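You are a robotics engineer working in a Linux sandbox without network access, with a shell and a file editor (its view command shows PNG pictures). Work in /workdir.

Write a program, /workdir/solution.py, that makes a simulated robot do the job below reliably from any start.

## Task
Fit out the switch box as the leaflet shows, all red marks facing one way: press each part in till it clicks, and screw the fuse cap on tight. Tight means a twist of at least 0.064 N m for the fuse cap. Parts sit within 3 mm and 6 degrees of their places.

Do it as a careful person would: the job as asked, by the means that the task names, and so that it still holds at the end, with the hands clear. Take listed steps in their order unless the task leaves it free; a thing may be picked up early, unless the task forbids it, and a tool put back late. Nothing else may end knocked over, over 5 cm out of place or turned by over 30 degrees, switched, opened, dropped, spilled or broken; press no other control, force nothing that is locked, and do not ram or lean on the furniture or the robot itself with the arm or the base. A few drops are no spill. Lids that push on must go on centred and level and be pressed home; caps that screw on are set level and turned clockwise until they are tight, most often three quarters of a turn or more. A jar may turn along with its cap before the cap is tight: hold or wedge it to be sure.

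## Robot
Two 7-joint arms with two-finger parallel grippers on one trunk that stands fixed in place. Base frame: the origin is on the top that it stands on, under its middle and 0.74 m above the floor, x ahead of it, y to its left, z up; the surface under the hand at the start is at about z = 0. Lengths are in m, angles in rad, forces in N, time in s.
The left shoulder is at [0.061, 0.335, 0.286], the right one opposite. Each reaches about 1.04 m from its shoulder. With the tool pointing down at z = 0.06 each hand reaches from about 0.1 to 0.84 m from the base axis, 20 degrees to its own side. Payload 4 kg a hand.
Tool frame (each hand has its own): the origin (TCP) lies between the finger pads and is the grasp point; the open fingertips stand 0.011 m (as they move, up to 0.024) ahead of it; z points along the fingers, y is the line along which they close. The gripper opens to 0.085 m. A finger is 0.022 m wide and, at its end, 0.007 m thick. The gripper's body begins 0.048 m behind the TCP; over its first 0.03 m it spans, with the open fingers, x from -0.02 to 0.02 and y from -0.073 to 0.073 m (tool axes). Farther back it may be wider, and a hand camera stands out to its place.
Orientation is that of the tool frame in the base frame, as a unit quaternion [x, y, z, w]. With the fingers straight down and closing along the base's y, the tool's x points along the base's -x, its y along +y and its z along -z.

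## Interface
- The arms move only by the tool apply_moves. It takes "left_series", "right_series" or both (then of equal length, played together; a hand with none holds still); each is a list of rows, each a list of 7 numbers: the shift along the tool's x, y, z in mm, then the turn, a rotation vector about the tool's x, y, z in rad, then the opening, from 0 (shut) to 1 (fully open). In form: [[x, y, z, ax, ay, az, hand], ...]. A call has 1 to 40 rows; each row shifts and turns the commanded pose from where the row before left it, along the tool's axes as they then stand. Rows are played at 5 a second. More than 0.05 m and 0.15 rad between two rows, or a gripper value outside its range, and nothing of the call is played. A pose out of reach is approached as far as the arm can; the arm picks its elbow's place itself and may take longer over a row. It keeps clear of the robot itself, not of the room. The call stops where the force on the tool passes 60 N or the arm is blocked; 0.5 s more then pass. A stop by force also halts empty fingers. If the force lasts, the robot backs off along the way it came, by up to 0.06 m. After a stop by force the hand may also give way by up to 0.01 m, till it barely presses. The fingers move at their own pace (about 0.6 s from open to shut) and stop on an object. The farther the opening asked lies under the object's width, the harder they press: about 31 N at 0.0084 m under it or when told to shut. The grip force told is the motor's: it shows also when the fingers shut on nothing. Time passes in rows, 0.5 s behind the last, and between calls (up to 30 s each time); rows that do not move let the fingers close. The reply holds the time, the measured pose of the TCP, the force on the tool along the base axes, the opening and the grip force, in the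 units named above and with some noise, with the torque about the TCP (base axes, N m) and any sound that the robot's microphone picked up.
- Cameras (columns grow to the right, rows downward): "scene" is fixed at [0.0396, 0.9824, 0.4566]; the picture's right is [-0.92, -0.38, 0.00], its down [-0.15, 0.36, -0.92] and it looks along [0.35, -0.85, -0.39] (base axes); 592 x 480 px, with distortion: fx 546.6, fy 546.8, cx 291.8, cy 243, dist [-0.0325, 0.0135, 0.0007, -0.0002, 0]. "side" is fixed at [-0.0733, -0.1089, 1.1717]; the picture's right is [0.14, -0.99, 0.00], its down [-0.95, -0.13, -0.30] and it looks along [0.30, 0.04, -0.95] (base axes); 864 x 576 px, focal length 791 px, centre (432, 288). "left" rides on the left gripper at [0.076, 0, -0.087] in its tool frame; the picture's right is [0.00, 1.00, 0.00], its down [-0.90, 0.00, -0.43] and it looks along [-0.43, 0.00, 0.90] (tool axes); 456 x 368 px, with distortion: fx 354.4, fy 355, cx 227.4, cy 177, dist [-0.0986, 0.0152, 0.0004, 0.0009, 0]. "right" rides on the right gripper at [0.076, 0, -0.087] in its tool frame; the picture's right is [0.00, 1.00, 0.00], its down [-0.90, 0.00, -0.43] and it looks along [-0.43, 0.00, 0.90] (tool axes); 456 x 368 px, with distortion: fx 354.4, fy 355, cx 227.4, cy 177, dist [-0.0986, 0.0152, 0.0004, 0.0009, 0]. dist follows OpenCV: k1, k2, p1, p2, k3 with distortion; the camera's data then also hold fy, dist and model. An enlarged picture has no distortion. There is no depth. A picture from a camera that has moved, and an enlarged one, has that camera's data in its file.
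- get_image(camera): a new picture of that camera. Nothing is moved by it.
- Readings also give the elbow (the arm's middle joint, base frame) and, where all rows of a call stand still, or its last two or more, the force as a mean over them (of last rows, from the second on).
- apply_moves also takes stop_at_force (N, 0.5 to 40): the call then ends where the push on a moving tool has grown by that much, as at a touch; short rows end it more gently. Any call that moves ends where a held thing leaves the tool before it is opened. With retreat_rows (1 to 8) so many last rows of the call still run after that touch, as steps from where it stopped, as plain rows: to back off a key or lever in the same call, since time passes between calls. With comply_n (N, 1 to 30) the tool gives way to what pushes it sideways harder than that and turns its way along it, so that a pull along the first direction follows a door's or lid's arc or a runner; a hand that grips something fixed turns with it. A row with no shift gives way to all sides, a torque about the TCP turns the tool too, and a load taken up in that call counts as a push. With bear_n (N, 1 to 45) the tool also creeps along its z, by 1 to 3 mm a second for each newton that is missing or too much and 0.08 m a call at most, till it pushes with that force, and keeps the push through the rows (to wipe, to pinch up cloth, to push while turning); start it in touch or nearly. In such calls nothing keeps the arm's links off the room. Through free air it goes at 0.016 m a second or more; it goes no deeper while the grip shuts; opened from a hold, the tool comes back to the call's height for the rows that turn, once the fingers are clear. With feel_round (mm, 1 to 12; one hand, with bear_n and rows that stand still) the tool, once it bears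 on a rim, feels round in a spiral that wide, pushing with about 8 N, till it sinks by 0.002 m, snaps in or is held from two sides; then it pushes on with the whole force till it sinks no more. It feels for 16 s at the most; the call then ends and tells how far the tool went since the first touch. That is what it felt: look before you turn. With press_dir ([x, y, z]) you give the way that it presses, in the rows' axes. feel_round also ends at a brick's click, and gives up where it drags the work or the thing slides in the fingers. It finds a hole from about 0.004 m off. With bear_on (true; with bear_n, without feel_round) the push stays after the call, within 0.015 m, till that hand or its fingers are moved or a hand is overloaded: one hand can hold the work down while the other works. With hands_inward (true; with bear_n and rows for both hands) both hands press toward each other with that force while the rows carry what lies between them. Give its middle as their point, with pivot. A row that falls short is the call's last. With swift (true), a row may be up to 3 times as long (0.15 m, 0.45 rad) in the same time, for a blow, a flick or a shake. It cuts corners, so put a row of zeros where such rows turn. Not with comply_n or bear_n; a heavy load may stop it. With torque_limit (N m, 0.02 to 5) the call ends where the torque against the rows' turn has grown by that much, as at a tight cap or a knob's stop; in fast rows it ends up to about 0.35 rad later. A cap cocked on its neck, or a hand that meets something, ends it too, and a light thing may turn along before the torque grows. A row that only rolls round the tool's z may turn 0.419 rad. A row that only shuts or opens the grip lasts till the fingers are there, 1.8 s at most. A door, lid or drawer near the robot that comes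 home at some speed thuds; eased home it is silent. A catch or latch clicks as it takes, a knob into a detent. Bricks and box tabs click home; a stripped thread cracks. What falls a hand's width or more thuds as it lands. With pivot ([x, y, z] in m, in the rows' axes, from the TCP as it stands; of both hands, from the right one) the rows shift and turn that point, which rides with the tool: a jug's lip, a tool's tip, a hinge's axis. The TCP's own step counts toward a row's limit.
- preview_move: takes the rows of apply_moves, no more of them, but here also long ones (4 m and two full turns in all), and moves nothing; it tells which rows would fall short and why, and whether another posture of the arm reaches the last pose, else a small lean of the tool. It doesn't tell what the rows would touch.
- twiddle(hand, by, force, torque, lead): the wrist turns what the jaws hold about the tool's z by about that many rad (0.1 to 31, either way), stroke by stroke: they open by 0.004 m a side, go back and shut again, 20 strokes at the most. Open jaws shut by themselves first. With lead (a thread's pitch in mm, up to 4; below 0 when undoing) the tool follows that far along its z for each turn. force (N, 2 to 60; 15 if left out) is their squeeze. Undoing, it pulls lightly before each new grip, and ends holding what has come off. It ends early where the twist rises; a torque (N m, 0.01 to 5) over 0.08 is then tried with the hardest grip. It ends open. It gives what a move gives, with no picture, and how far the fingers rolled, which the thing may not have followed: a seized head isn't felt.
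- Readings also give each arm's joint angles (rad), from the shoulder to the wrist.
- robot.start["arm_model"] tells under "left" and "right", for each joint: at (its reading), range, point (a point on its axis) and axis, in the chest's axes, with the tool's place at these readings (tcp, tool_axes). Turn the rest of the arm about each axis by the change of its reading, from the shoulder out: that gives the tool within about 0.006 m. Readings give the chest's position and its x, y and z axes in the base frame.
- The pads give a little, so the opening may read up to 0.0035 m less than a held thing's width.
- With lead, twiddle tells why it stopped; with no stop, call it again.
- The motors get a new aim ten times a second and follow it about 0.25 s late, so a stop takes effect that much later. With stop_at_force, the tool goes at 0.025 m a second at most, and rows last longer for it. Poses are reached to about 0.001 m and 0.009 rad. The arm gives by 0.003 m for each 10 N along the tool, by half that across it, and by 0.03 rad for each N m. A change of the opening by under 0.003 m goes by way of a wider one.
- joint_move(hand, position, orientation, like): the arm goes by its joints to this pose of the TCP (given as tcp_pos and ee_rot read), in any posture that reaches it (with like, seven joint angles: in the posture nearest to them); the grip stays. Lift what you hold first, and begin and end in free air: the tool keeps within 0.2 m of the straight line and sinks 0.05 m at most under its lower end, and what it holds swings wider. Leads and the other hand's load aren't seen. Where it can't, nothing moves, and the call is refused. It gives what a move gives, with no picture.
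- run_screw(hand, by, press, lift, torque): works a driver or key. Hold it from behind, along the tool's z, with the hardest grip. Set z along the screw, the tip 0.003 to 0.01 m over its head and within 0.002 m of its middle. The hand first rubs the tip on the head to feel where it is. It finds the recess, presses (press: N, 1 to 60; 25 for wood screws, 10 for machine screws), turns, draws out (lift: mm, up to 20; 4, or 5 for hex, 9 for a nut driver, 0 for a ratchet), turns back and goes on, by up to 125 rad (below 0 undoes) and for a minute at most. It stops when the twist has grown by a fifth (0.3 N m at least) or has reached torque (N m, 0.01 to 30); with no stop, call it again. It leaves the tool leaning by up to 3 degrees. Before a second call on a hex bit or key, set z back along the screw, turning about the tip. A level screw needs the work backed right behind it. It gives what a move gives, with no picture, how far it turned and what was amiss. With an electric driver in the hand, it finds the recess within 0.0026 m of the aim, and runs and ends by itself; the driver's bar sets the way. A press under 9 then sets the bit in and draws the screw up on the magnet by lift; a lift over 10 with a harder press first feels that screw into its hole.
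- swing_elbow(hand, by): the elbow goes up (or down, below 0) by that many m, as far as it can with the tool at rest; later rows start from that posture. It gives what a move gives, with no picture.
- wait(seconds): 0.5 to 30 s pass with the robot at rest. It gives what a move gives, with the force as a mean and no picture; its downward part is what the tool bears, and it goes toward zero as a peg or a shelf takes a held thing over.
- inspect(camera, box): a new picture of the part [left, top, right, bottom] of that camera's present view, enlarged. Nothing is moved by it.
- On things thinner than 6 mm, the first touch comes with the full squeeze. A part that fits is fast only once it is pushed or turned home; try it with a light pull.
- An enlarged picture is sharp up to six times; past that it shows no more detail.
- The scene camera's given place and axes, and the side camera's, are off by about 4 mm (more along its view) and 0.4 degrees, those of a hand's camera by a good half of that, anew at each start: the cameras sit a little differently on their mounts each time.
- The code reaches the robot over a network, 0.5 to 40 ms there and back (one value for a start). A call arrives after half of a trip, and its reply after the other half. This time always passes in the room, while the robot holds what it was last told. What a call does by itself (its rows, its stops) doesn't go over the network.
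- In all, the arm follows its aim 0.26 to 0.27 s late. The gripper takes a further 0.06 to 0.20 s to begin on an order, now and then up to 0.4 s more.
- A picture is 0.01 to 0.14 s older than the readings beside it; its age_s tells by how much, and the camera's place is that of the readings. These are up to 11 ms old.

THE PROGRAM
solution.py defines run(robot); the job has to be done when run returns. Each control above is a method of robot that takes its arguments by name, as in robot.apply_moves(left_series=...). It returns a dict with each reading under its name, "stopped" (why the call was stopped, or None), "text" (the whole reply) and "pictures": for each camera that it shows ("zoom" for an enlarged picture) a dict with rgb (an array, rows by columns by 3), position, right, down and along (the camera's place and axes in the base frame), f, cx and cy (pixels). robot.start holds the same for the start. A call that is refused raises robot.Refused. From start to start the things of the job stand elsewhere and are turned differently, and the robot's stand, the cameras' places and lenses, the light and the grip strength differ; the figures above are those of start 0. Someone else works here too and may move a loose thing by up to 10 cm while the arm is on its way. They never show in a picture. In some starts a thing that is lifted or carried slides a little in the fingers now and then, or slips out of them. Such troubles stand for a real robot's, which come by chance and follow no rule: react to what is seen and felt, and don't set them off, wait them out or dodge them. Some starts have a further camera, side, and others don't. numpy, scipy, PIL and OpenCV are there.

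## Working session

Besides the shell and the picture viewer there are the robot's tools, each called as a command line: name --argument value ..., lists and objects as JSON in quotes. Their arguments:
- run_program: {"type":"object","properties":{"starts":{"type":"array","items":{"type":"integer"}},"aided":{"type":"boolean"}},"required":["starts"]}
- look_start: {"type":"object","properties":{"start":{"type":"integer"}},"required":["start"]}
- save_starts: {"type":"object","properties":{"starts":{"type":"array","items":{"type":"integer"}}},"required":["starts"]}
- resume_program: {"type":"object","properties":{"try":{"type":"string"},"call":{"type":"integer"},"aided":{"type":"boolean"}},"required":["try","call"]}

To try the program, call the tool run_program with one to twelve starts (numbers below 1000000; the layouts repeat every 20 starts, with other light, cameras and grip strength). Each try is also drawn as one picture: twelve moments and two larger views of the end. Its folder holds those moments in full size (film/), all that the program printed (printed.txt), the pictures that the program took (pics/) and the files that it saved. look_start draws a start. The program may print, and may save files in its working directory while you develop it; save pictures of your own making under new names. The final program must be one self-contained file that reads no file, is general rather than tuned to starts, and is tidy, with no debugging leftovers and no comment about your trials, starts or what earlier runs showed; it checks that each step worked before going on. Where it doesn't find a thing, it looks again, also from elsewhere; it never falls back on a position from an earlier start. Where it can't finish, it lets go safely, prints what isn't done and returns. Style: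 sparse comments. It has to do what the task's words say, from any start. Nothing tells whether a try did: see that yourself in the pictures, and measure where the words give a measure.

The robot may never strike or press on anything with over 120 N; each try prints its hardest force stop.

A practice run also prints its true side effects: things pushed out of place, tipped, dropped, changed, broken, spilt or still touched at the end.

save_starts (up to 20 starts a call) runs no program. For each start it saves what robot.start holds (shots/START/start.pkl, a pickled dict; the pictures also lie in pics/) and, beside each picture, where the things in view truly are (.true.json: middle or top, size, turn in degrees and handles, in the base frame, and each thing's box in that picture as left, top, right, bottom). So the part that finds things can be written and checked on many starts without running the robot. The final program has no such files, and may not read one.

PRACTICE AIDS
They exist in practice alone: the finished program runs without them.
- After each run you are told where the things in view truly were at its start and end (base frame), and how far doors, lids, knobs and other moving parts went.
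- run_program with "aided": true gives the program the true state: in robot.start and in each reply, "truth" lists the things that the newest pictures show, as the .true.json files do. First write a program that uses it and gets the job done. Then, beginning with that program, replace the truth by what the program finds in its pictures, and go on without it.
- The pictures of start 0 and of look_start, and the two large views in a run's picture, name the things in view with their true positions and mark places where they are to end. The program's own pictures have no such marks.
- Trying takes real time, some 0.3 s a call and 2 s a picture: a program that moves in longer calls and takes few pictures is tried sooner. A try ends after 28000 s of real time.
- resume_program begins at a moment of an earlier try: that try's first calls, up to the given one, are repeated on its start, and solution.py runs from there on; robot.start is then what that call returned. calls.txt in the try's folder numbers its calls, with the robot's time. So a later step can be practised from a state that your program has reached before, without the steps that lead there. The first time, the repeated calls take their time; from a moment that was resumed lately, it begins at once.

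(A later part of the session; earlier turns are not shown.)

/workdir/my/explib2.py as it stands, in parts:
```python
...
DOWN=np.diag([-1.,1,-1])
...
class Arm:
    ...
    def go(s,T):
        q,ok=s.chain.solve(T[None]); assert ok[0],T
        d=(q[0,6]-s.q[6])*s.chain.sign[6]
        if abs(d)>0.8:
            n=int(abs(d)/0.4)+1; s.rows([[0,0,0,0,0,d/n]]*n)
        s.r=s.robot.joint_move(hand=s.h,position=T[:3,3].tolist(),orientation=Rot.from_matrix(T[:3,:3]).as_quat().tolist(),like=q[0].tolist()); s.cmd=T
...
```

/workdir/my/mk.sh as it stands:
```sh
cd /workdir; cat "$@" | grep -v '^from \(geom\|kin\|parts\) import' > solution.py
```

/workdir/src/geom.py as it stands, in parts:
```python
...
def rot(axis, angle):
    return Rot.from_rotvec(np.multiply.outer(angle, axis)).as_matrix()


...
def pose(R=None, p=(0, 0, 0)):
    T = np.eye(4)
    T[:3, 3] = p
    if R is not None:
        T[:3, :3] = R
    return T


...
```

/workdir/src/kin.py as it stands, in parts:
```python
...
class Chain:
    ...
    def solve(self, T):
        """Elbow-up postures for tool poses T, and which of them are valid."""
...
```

run_program --starts '[9,10,14,3,6,1]' --aided true

```text
start 9: the program ran to its end; ended at 118 s after 74 calls; force stops 0; side effects: none; picture: runs/018_start9/film.png
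truly, at the start (base frame, m): cartridge fuse middle [0.276, -0.335, 0.02], turned -90.0 degrees; switch box middle [0.266, 0.061, 0.021], turned -84.0 degrees; pilot lamp module middle [0.437, 0.136, 0.017], turned -156.0 degrees; narrow switch module middle [0.251, 0.479, 0.021], turned 91.0 degrees; three-pin socket module middle [0.435, 0.318, 0.019], turned 120.0 degrees; fan regulator module middle [0.389, 0.423, 0.025], turned -89.0 degrees; fuse holder module middle [0.465, -0.015, 0.018], turned 113.0 degrees; narrow switch module middle [0.23, 0.407, 0.021], turned 177.0 degrees; two-pin socket module middle [0.454, 0.43, 0.019], turned -169.0 degrees; wide switch module middle [0.31, 0.26, 0.021], turned -96.0 degrees; trim frame middle [0.386, -0.23, 0.016], turned -90.0 degrees; trim frame middle [0.471, -0.23, 0.016], turned -90.0 degrees; regulator knob middle [0.447, -0.467, 0.009], turned -141.0 degrees; fuse cap middle [0.414, -0.084, 0.01], turned -96.0 degrees; three-pin adaptor middle [0.574, -0.317, 0.024], turned 156.0 degrees; plug-in night lamp middle [0.301, -0.386, 0.035], turned 85.0 degrees
truly, at the end (base frame, m): cartridge fuse middle [0.276, -0.335, 0.02], turned -90.0 degrees; switch box middle [0.266, 0.061, 0.021], turned -84.0 degrees; pilot lamp module middle [0.437, 0.136, 0.017], turned -156.0 degrees; narrow switch module middle [0.251, 0.479, 0.021], turned 91.0 degrees; three-pin socket module middle [0.435, 0.318, 0.019], turned 120.0 degrees; fan regulator module middle [0.389, 0.423, 0.025], turned -89.0 degrees; fuse holder module middle [0.465, -0.015, 0.018], turned 113.0 degrees; narrow switch module middle [0.23, 0.407, 0.021], turned 177.0 degrees; two-pin socket module middle [0.454, 0.43, 0.019], turned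 -169.0 degrees; wide switch module middle [0.31, 0.26, 0.021], turned -96.0 degrees; trim frame middle [0.386, -0.23, 0.016], turned -90.0 degrees; trim frame middle [0.471, -0.23, 0.016], turned -90.0 degrees; regulator knob middle [0.447, -0.467, 0.009], turned -141.0 degrees; fuse cap middle [0.414, -0.084, 0.01], turned -96.0 degrees; three-pin adaptor middle [0.574, -0.317, 0.024], turned 156.0 degrees; plug-in night lamp middle [0.301, -0.386, 0.035], turned 85.0 degrees
go [0.23 0.29 0.36 0.12 0.17 0.04] 0.5
fast [1.34 1.33 1.34 0.18 0.16 0.06] 2.8
hold [1.27 1.53 1.16 0.09 0.1  0.04] 3.1
corr1 [0.38 0.54 0.48 0.09 0.1  0.06] 0.9
corr2 [0.43 0.95 0.47 0.09 0.13 0.04] 1.6
slow [0.7  0.72 0.74 0.16 0.13 0.06] 1.5
joint [0.37 0.21 0.26 0.15 0.15 0.09] 0.7
jointhold [0.29 0.13 0.17 0.09 0.1  0.05] 0.6
j+10 [0.35 0.38 0.74 0.16 0.13 0.08] 1.3
j again [0.22 0.36 0.17 0.12 0.11 0.05] 0.7
guard [0.56 0.28 1.28 0.15 0.13 0.07] 1.8

start 10: the program ran to its end; ended at 115 s after 73 calls; force stops 0; side effects: none; picture: runs/018_start10/film.png
truly, at the start (base frame, m): cartridge fuse middle [0.276, -0.335, 0.02], turned -90.0 degrees; switch box middle [0.246, 0.001, 0.021], turned -179.0 degrees; pilot lamp module middle [0.346, 0.23, 0.021], turned 177.0 degrees; narrow switch module middle [0.202, 0.134, 0.017], turned 72.0 degrees; three-pin socket module middle [0.152, 0.203, 0.015], turned 66.0 degrees; fan regulator module middle [0.438, 0.455, 0.025], turned 141.0 degrees; fuse holder module middle [0.359, 0.413, 0.022], turned 16.0 degrees; narrow switch module middle [0.262, 0.241, 0.021], turned -39.0 degrees; two-pin socket module middle [0.461, 0.126, 0.015], turned -32.0 degrees; wide switch module middle [0.402, 0.222, 0.021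], turned 112.0 degrees; trim frame middle [0.386, -0.23, 0.016], turned -90.0 degrees; trim frame middle [0.471, -0.23, 0.016], turned -90.0 degrees; regulator knob middle [0.48, -0.092, 0.009], turned 28.0 degrees; fuse cap middle [0.534, -0.472, 0.01], turned -127.0 degrees; three-pin adaptor middle [0.318, -0.328, 0.028], turned -168.0 degrees; plug-in night lamp middle [0.451, -0.027, 0.031], turned 60.0 degrees
truly, at the end (base frame, m): cartridge fuse middle [0.276, -0.335, 0.02], turned -90.0 degrees; switch box middle [0.246, 0.001, 0.021], turned -179.0 degrees; pilot lamp module middle [0.346, 0.23, 0.021], turned 177.0 degrees; narrow switch module middle [0.202, 0.134, 0.017], turned 72.0 degrees; three-pin socket module middle [0.152, 0.203, 0.015], turned 66.0 degrees; fan regulator module middle [0.438, 0.455, 0.025], turned 141.0 degrees; fuse holder module middle [0.359, 0.413, 0.022], turned 16.0 degrees; narrow switch module middle [0.262, 0.241, 0.021], turned -39.0 degrees; two-pin socket module middle [0.461, 0.126, 0.015], turned -32.0 degrees; wide switch module middle [0.402, 0.222, 0.021], turned 112.0 degrees; trim frame middle [0.386, -0.23, 0.016], turned -90.0 degrees; trim frame middle [0.471, -0.23, 0.016], turned -90.0 degrees; regulator knob middle [0.48, -0.092, 0.009], turned 28.0 degrees; fuse cap middle [0.534, -0.472, 0.01], turned -127.0 degrees; three-pin adaptor middle [0.318, -0.328, 0.028], turned -168.0 degrees; plug-in night lamp middle [0.451, -0.027, 0.031], turned 60.0 degrees
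go [0.27 0.24 0.36 0.13 0.19 0.13] 0.6
fast [0.84 0.6  1.05 0.12 0.26 0.1 ] 1.8
hold [0.78 0.58 1.03 0.11 0.13 0.11] 1.5
corr1 [0.51 0.49 0.53 0.11 0.14 0.11] 1.0
corr2 [0.63 0.36 0.24 0.12 0.13 0.11] 0.9
slow [0.5  0.47 0.24 0.13 0.14 0.09] 0.8
joint [0.33 0.25 0.17 0.16 0.11 0.14] 0.6
jointhold [0.27 0.27 0.18 0.16 0.1  0.1 ] 0.5
j+10 [0.65 0.19 0.19 0.16 0.11 0.14] 1.2
j again [0.21 0.26 0.11 0.16 0.12 0.11] 0.5
guard [1.19 0.9  0.67 0.16 0.11 0.11] 2.0

start 14: the program ran to its end; ended at 107 s after 71 calls; force stops 0; side effects: none; picture: runs/018_start14/film.png
truly, at the start (base frame, m): cartridge fuse middle [0.255, -0.32, 0.02], turned -88.0 degrees; switch box middle [0.399, 0.047, 0.021], turned -91.0 degrees; pilot lamp module middle [0.179, 0.079, 0.017], turned -169.0 degrees; narrow switch module middle [0.487, 0.459, 0.021], turned 162.0 degrees; three-pin socket module middle [0.472, 0.373, 0.019], turned -48.0 degrees; fan regulator module middle [0.373, 0.264, 0.025], turned -10.0 degrees; fuse holder module middle [0.278, 0.132, 0.018], turned 165.0 degrees; narrow switch module middle [0.116, 0.118, 0.017], turned -114.0 degrees; two-pin socket module middle [0.451, 0.267, 0.019], turned 108.0 degrees; wide switch module middle [0.265, 0.329, 0.021], turned 159.0 degrees; trim frame middle [0.361, -0.211, 0.016], turned -88.0 degrees; trim frame middle [0.446, -0.208, 0.016], turned -88.0 degrees; regulator knob middle [0.53, -0.472, 0.009], turned -154.0 degrees; fuse cap middle [0.21, -0.349, 0.014], turned -94.0 degrees; three-pin adaptor middle [0.17, -0.193, 0.024], turned 14.0 degrees; plug-in night lamp middle [0.234, -0.086, 0.031], turned 155.0 degrees
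truly, at the end (base frame, m): cartridge fuse middle [0.255, -0.32, 0.02], turned -88.0 degrees; switch box middle [0.399, 0.047, 0.021], turned -91.0 degrees; pilot lamp module middle [0.179, 0.079, 0.017], turned -169.0 degrees; narrow switch module middle [0.487, 0.459, 0.021], turned 162.0 degrees; three-pin socket module middle [0.472, 0.373, 0.019], turned -48.0 degrees; fan regulator module middle [0.373, 0.264, 0.025], turned -10.0 degrees; fuse holder module middle [0.278, 0.132, 0.018], turned 165.0 degrees; narrow switch module middle [0.116, 0.118, 0.017], turned -114.0 degrees; two-pin socket module middle [0.451, 0.267, 0.019], turned 108.0 degrees; wide switch module middle [0.265, 0.329, 0.021], turned 159.0 degrees; trim frame middle [0.361, -0.211, 0.016], turned -88.0 degrees; trim frame middle [0.446, -0.208, 0.016], turned -88.0 degrees; regulator knob middle [0.53, -0.472, 0.009], turned -154.0 degrees; fuse cap middle [0.21, -0.349, 0.014], turned -94.0 degrees; three-pin adaptor middle [0.17, -0.193, 0.024], turned 14.0 degrees; plug-in night lamp middle [0.234, -0.086, 0.031], turned 155.0 degrees
go [0.23 0.29 0.16 0.16 0.1  0.12] 0.5
fast [0.93 0.55 1.36 0.16 0.16 0.11] 2.1
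hold [0.96 0.6  1.34 0.13 0.13 0.14] 1.7
corr1 [0.71 0.37 0.63 0.13 0.12 0.15] 1.4
corr2 [0.52 0.31 0.47 0.14 0.14 0.15] 0.9
slow [0.38 0.59 0.36 0.17 0.12 0.11] 1.0
joint [0.43 0.46 0.3  0.16 0.13 0.11] 0.7
jointhold [0.32 0.37 0.42 0.14 0.11 0.14] 0.8
j+10 [0.68 0.26 0.7  0.15 0.14 0.11] 1.2
j again [0.34 0.25 0.28 0.13 0.11 0.14] 0.6
guard [0.37 0.87 0.59 0.16 0.12 0.14] 1.7

start 3: the program ran to its end; ended at 102 s after 72 calls; force stops 0; side effects: none; picture: runs/018_start3/film.png
truly, at the start (base frame, m): cartridge fuse middle [0.276, -0.335, 0.02], turned -90.0 degrees; switch box middle [0.406, 0.041, 0.021], turned -91.0 degrees; pilot lamp module middle [0.18, 0.069, 0.017], turned -50.0 degrees; narrow switch module middle [0.267, 0.026, 0.017], turned -56.0 degrees; three-pin socket module middle [0.472, 0.37, 0.019], turned 42.0 degrees; fan regulator module middle [0.237, 0.552, 0.021], turned -156.0 degrees; fuse holder module middle [0.449, 0.193, 0.022], turned 111.0 degrees; narrow switch module middle [0.423, 0.294, 0.021], turned -42.0 degrees; two-pin socket module middle [0.24, 0.399, 0.019], turned 75.0 degrees; wide switch module middle [0.352, 0.38, 0.021], turned 117.0 degrees; trim frame middle [0.386, -0.23, 0.016], turned -90.0 degrees; trim frame middle [0.471, -0.23, 0.016], turned -90.0 degrees; regulator knob middle [0.597, -0.407, 0.009], turned 50.0 degrees; fuse cap middle [0.246, -0.475, 0.01], turned 0.0 degrees; three-pin adaptor middle [0.301, -0.135, 0.029], turned 17.0 degrees; plug-in night lamp middle [0.231, -0.186, 0.035], turned 14.0 degrees
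truly, at the end (base frame, m): cartridge fuse middle [0.276, -0.335, 0.02], turned -90.0 degrees; switch box middle [0.406, 0.041, 0.021], turned -91.0 degrees; pilot lamp module middle [0.18, 0.069, 0.017], turned -50.0 degrees; narrow switch module middle [0.267, 0.026, 0.017], turned -56.0 degrees; three-pin socket module middle [0.472, 0.37, 0.019], turned 42.0 degrees; fan regulator module middle [0.237, 0.552, 0.021], turned -156.0 degrees; fuse holder module middle [0.449, 0.193, 0.022], turned 111.0 degrees; narrow switch module middle [0.423, 0.294, 0.021], turned -42.0 degrees; two-pin socket module middle [0.24, 0.399, 0.019], turned 75.0 degrees; wide switch module middle [0.352, 0.38, 0.021], turned 117.0 degrees; trim frame middle [0.386, -0.23, 0.016], turned -90.0 degrees; trim frame middle [0.471, -0.23, 0.016], turned -90.0 degrees; regulator knob middle [0.597, -0.407, 0.009], turned 50.0 degrees; fuse cap middle [0.246, -0.475, 0.01], turned 0.0 degrees; three-pin adaptor middle [0.301, -0.135, 0.029], turned 17.0 degrees; plug-in night lamp middle [0.231, -0.186, 0.035], turned 14.0 degrees
go [0.12 0.39 0.45 0.13 0.2  0.14] 0.9
fast [0.55 1.48 0.58 0.13 0.23 0.09] 2.7
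hold [0.71 1.35 0.84 0.1  0.14 0.12] 2.5
corr1 [0.29 0.37 0.64 0.13 0.18 0.12] 0.9
corr2 [0.44 0.37 0.64 0.1  0.17 0.12] 0.9
slow [0.48 0.63 0.94 0.12 0.19 0.12] 1.3
joint [0.3  0.27 0.34 0.11 0.19 0.12] 0.7
jointhold [0.22 0.29 0.15 0.1  0.14 0.12] 0.4
j+10 [0.52 0.67 0.35 0.11 0.21 0.12] 0.9
j again [0.28 0.41 0.29 0.1  0.17 0.12] 0.6
guard [1.32 1.46 1.   0.11 0.19 0.13] 3.1

start 6: the program ran to its end; ended at 105 s after 73 calls; force stops 0; side effects: none; picture: runs/018_start6/film.png
truly, at the start (base frame, m): cartridge fuse middle [0.276, -0.435, 0.02], turned -90.0 degrees; switch box middle [0.298, -0.067, 0.021], turned -42.0 degrees; pilot lamp module middle [0.297, 0.144, 0.021], turned 18.0 degrees; narrow switch module middle [0.488, 0.333, 0.021], turned -117.0 degrees; three-pin socket module middle [0.386, 0.223, 0.019], turned 7.0 degrees; fan regulator module middle [0.25, 0.217, 0.025], turned 47.0 degrees; fuse holder module middle [0.295, 0.32, 0.022], turned -170.0 degrees; narrow switch module middle [0.398, 0.121, 0.021], turned 40.0 degrees; two-pin socket module middle [0.059, 0.2, 0.015], turned -2.0 degrees; wide switch module middle [0.141, 0.13, 0.017], turned 93.0 degrees; trim frame middle [0.386, -0.33, 0.016], turned -90.0 degrees; trim frame middle [0.471, -0.33, 0.016], turned -90.0 degrees; regulator knob middle [0.605, -0.334, 0.009], turned -147.0 degrees; fuse cap middle [0.228, -0.358, 0.014], turned -102.0 degrees; three-pin adaptor middle [0.168, -0.45, 0.024], turned -65.0 degrees; plug-in night lamp middle [0.467, -0.511, 0.035], turned -146.0 degrees
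truly, at the end (base frame, m): cartridge fuse middle [0.276, -0.435, 0.02], turned -90.0 degrees; switch box middle [0.298, -0.067, 0.021], turned -42.0 degrees; pilot lamp module middle [0.297, 0.144, 0.021], turned 18.0 degrees; narrow switch module middle [0.488, 0.333, 0.021], turned -117.0 degrees; three-pin socket module middle [0.386, 0.223, 0.019], turned 7.0 degrees; fan regulator module middle [0.25, 0.217, 0.025], turned 47.0 degrees; fuse holder module middle [0.295, 0.32, 0.022], turned -170.0 degrees; narrow switch module middle [0.398, 0.121, 0.021], turned 40.0 degrees; two-pin socket module middle [0.059, 0.2, 0.015], turned -2.0 degrees; wide switch module middle [0.141, 0.13, 0.017], turned 93.0 degrees; trim frame middle [0.386, -0.33, 0.016], turned -90.0 degrees; trim frame middle [0.471, -0.33, 0.016], turned -90.0 degrees; regulator knob middle [0.605, -0.334, 0.009], turned -147.0 degrees; fuse cap middle [0.228, -0.358, 0.014], turned -102.0 degrees; three-pin adaptor middle [0.168, -0.45, 0.024], turned -65.0 degrees; plug-in night lamp middle [0.467, -0.511, 0.035], turned -146.0 degrees
go [0.34 0.36 0.25 0.17 0.15 0.18] 0.7
fast [0.46 0.21 0.46 0.05 0.14 0.14] 0.8
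hold [0.51 0.17 0.49 0.11 0.17 0.14] 0.9
corr1 [0.33 0.45 0.46 0.11 0.14 0.14] 0.8
corr2 [0.43 0.55 0.37 0.11 0.17 0.14] 1.0
slow [0.18 0.31 0.22 0.09 0.16 0.13] 0.4
joint [0.32 0.3  0.3  0.11 0.14 0.14] 0.6
jointhold [0.33 0.23 0.16 0.11 0.17 0.13] 0.6
j+10 [0.39 0.35 0.33 0.1  0.15 0.13] 0.7
j again [0.28 0.23 0.33 0.11 0.17 0.13] 0.5
guard [0.83 0.53 0.33 0.09 0.16 0.13] 1.7

start 1: the program ran to its end; ended at 133 s after 74 calls; force stops 0; side effects: none; picture: runs/018_start1/film.png
truly, at the start (base frame, m): switch box middle [0.41, 0.077, 0.021], turned -88.0 degrees; pilot lamp module middle [0.159, 0.128, 0.017], turned 142.0 degrees; narrow switch module middle [0.362, 0.309, 0.021], turned -44.0 degrees; three-pin socket module middle [0.492, 0.41, 0.019], turned 94.0 degrees; fan regulator module middle [0.387, 0.463, 0.025], turned -136.0 degrees; fuse holder module middle [0.453, 0.486, 0.022], turned -151.0 degrees; narrow switch module middle [0.226, 0.398, 0.021], turned -173.0 degrees; two-pin socket module middle [0.251, 0.286, 0.019], turned -1.0 degrees; wide switch module middle [0.268, 0.108, 0.017], turned -138.0 degrees; trim frame middle [0.386, -0.18, 0.016], turned -90.0 degrees; trim frame middle [0.471, -0.18, 0.016], turned -90.0 degrees; regulator knob middle [0.374, -0.424, 0.009], turned -173.0 degrees; fuse cap middle [0.624, -0.372, 0.01], turned 44.0 degrees; three-pin adaptor middle [0.146, -0.009, 0.024], turned 14.0 degrees; plug-in night lamp middle [0.266, -0.171, 0.029], turned -180.0 degrees; blue parts tray middle [0.371, -0.22, 0.012], turned -90.0 degrees
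truly, at the end (base frame, m): switch box middle [0.41, 0.077, 0.021], turned -88.0 degrees; pilot lamp module middle [0.159, 0.128, 0.017], turned 142.0 degrees; narrow switch module middle [0.362, 0.309, 0.021], turned -44.0 degrees; three-pin socket module middle [0.492, 0.41, 0.019], turned 94.0 degrees; fan regulator module middle [0.387, 0.463, 0.025], turned -136.0 degrees; fuse holder module middle [0.453, 0.486, 0.022], turned -151.0 degrees; narrow switch module middle [0.226, 0.398, 0.021], turned -173.0 degrees; two-pin socket module middle [0.251, 0.286, 0.019], turned -1.0 degrees; wide switch module middle [0.268, 0.108, 0.017], turned -138.0 degrees; trim frame middle [0.386, -0.18, 0.016], turned -90.0 degrees; trim frame middle [0.471, -0.18, 0.016], turned -90.0 degrees; regulator knob middle [0.374, -0.424, 0.009], turned -173.0 degrees; fuse cap middle [0.624, -0.372, 0.01], turned 44.0 degrees; three-pin adaptor middle [0.146, -0.009, 0.024], turned 14.0 degrees; plug-in night lamp middle [0.266, -0.171, 0.029], turned -180.0 degrees; blue parts tray middle [0.36, 0.375, 0.008], turned -86.0 degrees
go [0.21 0.21 0.28 0.16 0.13 0.13] 0.5
fast [0.64 0.87 0.62 0.16 0.14 0.13] 1.3
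hold [0.74 0.77 0.75 0.1  0.11 0.14] 1.4
corr1 [0.55 0.28 0.63 0.1  0.09 0.14] 0.9
corr2 [0.52 0.6  0.4  0.12 0.11 0.14] 1.1
slow [0.4  0.58 0.77 0.11 0.1  0.14] 1.0
joint [0.29 0.25 0.46 0.1  0.12 0.14] 0.7
jointhold [0.23 0.19 0.12 0.09 0.1  0.14] 0.3
j+10 [0.53 0.47 0.56 0.09 0.09 0.17] 0.9
j again [0.41 0.3  0.33 0.09 0.09 0.14] 0.6
guard [1.04 0.81 0.73 0.11 0.1  0.13] 1.6
```

```bash
cd /workdir; ls -lt --time-style=full-iso runs | head -8
```

```text
total 88
drwxr-xr-x 4 agent agent 4096 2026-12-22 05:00:24.442262220 +0000 018_start10
drwxr-xr-x 4 agent agent 4096 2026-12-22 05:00:20.310262046 +0000 018_start1
drwxr-xr-x 4 agent agent 4096 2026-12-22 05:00:07.806261518 +0000 018_start6
drwxr-xr-x 4 agent agent 4096 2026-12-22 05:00:00.802261223 +0000 018_start9
drwxr-xr-x 4 agent agent 4096 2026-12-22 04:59:46.798260632 +0000 018_start14
drwxr-xr-x 4 agent agent 4096 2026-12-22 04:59:43.778260505 +0000 018_start3
drwxr-xr-x 4 agent agent 4096 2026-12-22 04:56:11.862251567 +0000 017_start9
```

```bash
cd /workdir
cat > my/exp13.py <<'E'
def run(robot):
    A={h:Arm(robot,h) for h in ('left','right')}; log=[]; n=0
    for h,y in (('left',0.28),('right',-0.25)):
        a=A[h]; Ts=np.array([pose(rot(Z,k*np.pi/2+0.3)@DOWN,[0.30,y,0.36]) for k in range(4)])
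        q,ok=a.chain.solve(Ts); o=[i for i in np.argsort(q[:,6]) if ok[i]]
        if abs(a.q[6]-q[o[0],6])>abs(a.q[6]-q[o[-1],6]): o=o[::-1]
        a.todo=Ts[o]; k=np.argmin(abs(q[:,6]-a.q[6])+9*~ok)
        a.r=robot.joint_move(hand=h,position=Ts[k,:3,3].tolist(),orientation=Rot.from_matrix(Ts[k,:3,:3]).as_quat().tolist(),like=q[k].tolist()); a.cmd=Ts[k]
    for h,a in A.items():
        for T in a.todo:
            a.go(T); pics=[robot.inspect(camera=h,box=[0,0,456,368])['pictures']['zoom']]
            for i in range(3):
                for j in range(3):
                    pics.append(robot.inspect(camera=h,box=[max(0,152*j-4),max(0,123*i-3),min(456,152*j+156),min(368,123*i+126)])['pictures']['zoom'])
            log.append(dict(hand=h,r={k:v for k,v in a.r.items() if k!='pictures'},pics=[{k:v for k,v in p.items() if k!='rgb'} for p in pics]))
    pickle.dump(dict(start={k:v for k,v in robot.start.items()},log=log),open('survey.pkl','wb'))
E
bash my/mk.sh src/geom.py src/kin.py src/parts.py my/explib2.py my/exp13.py
```

```text
(no output)
```

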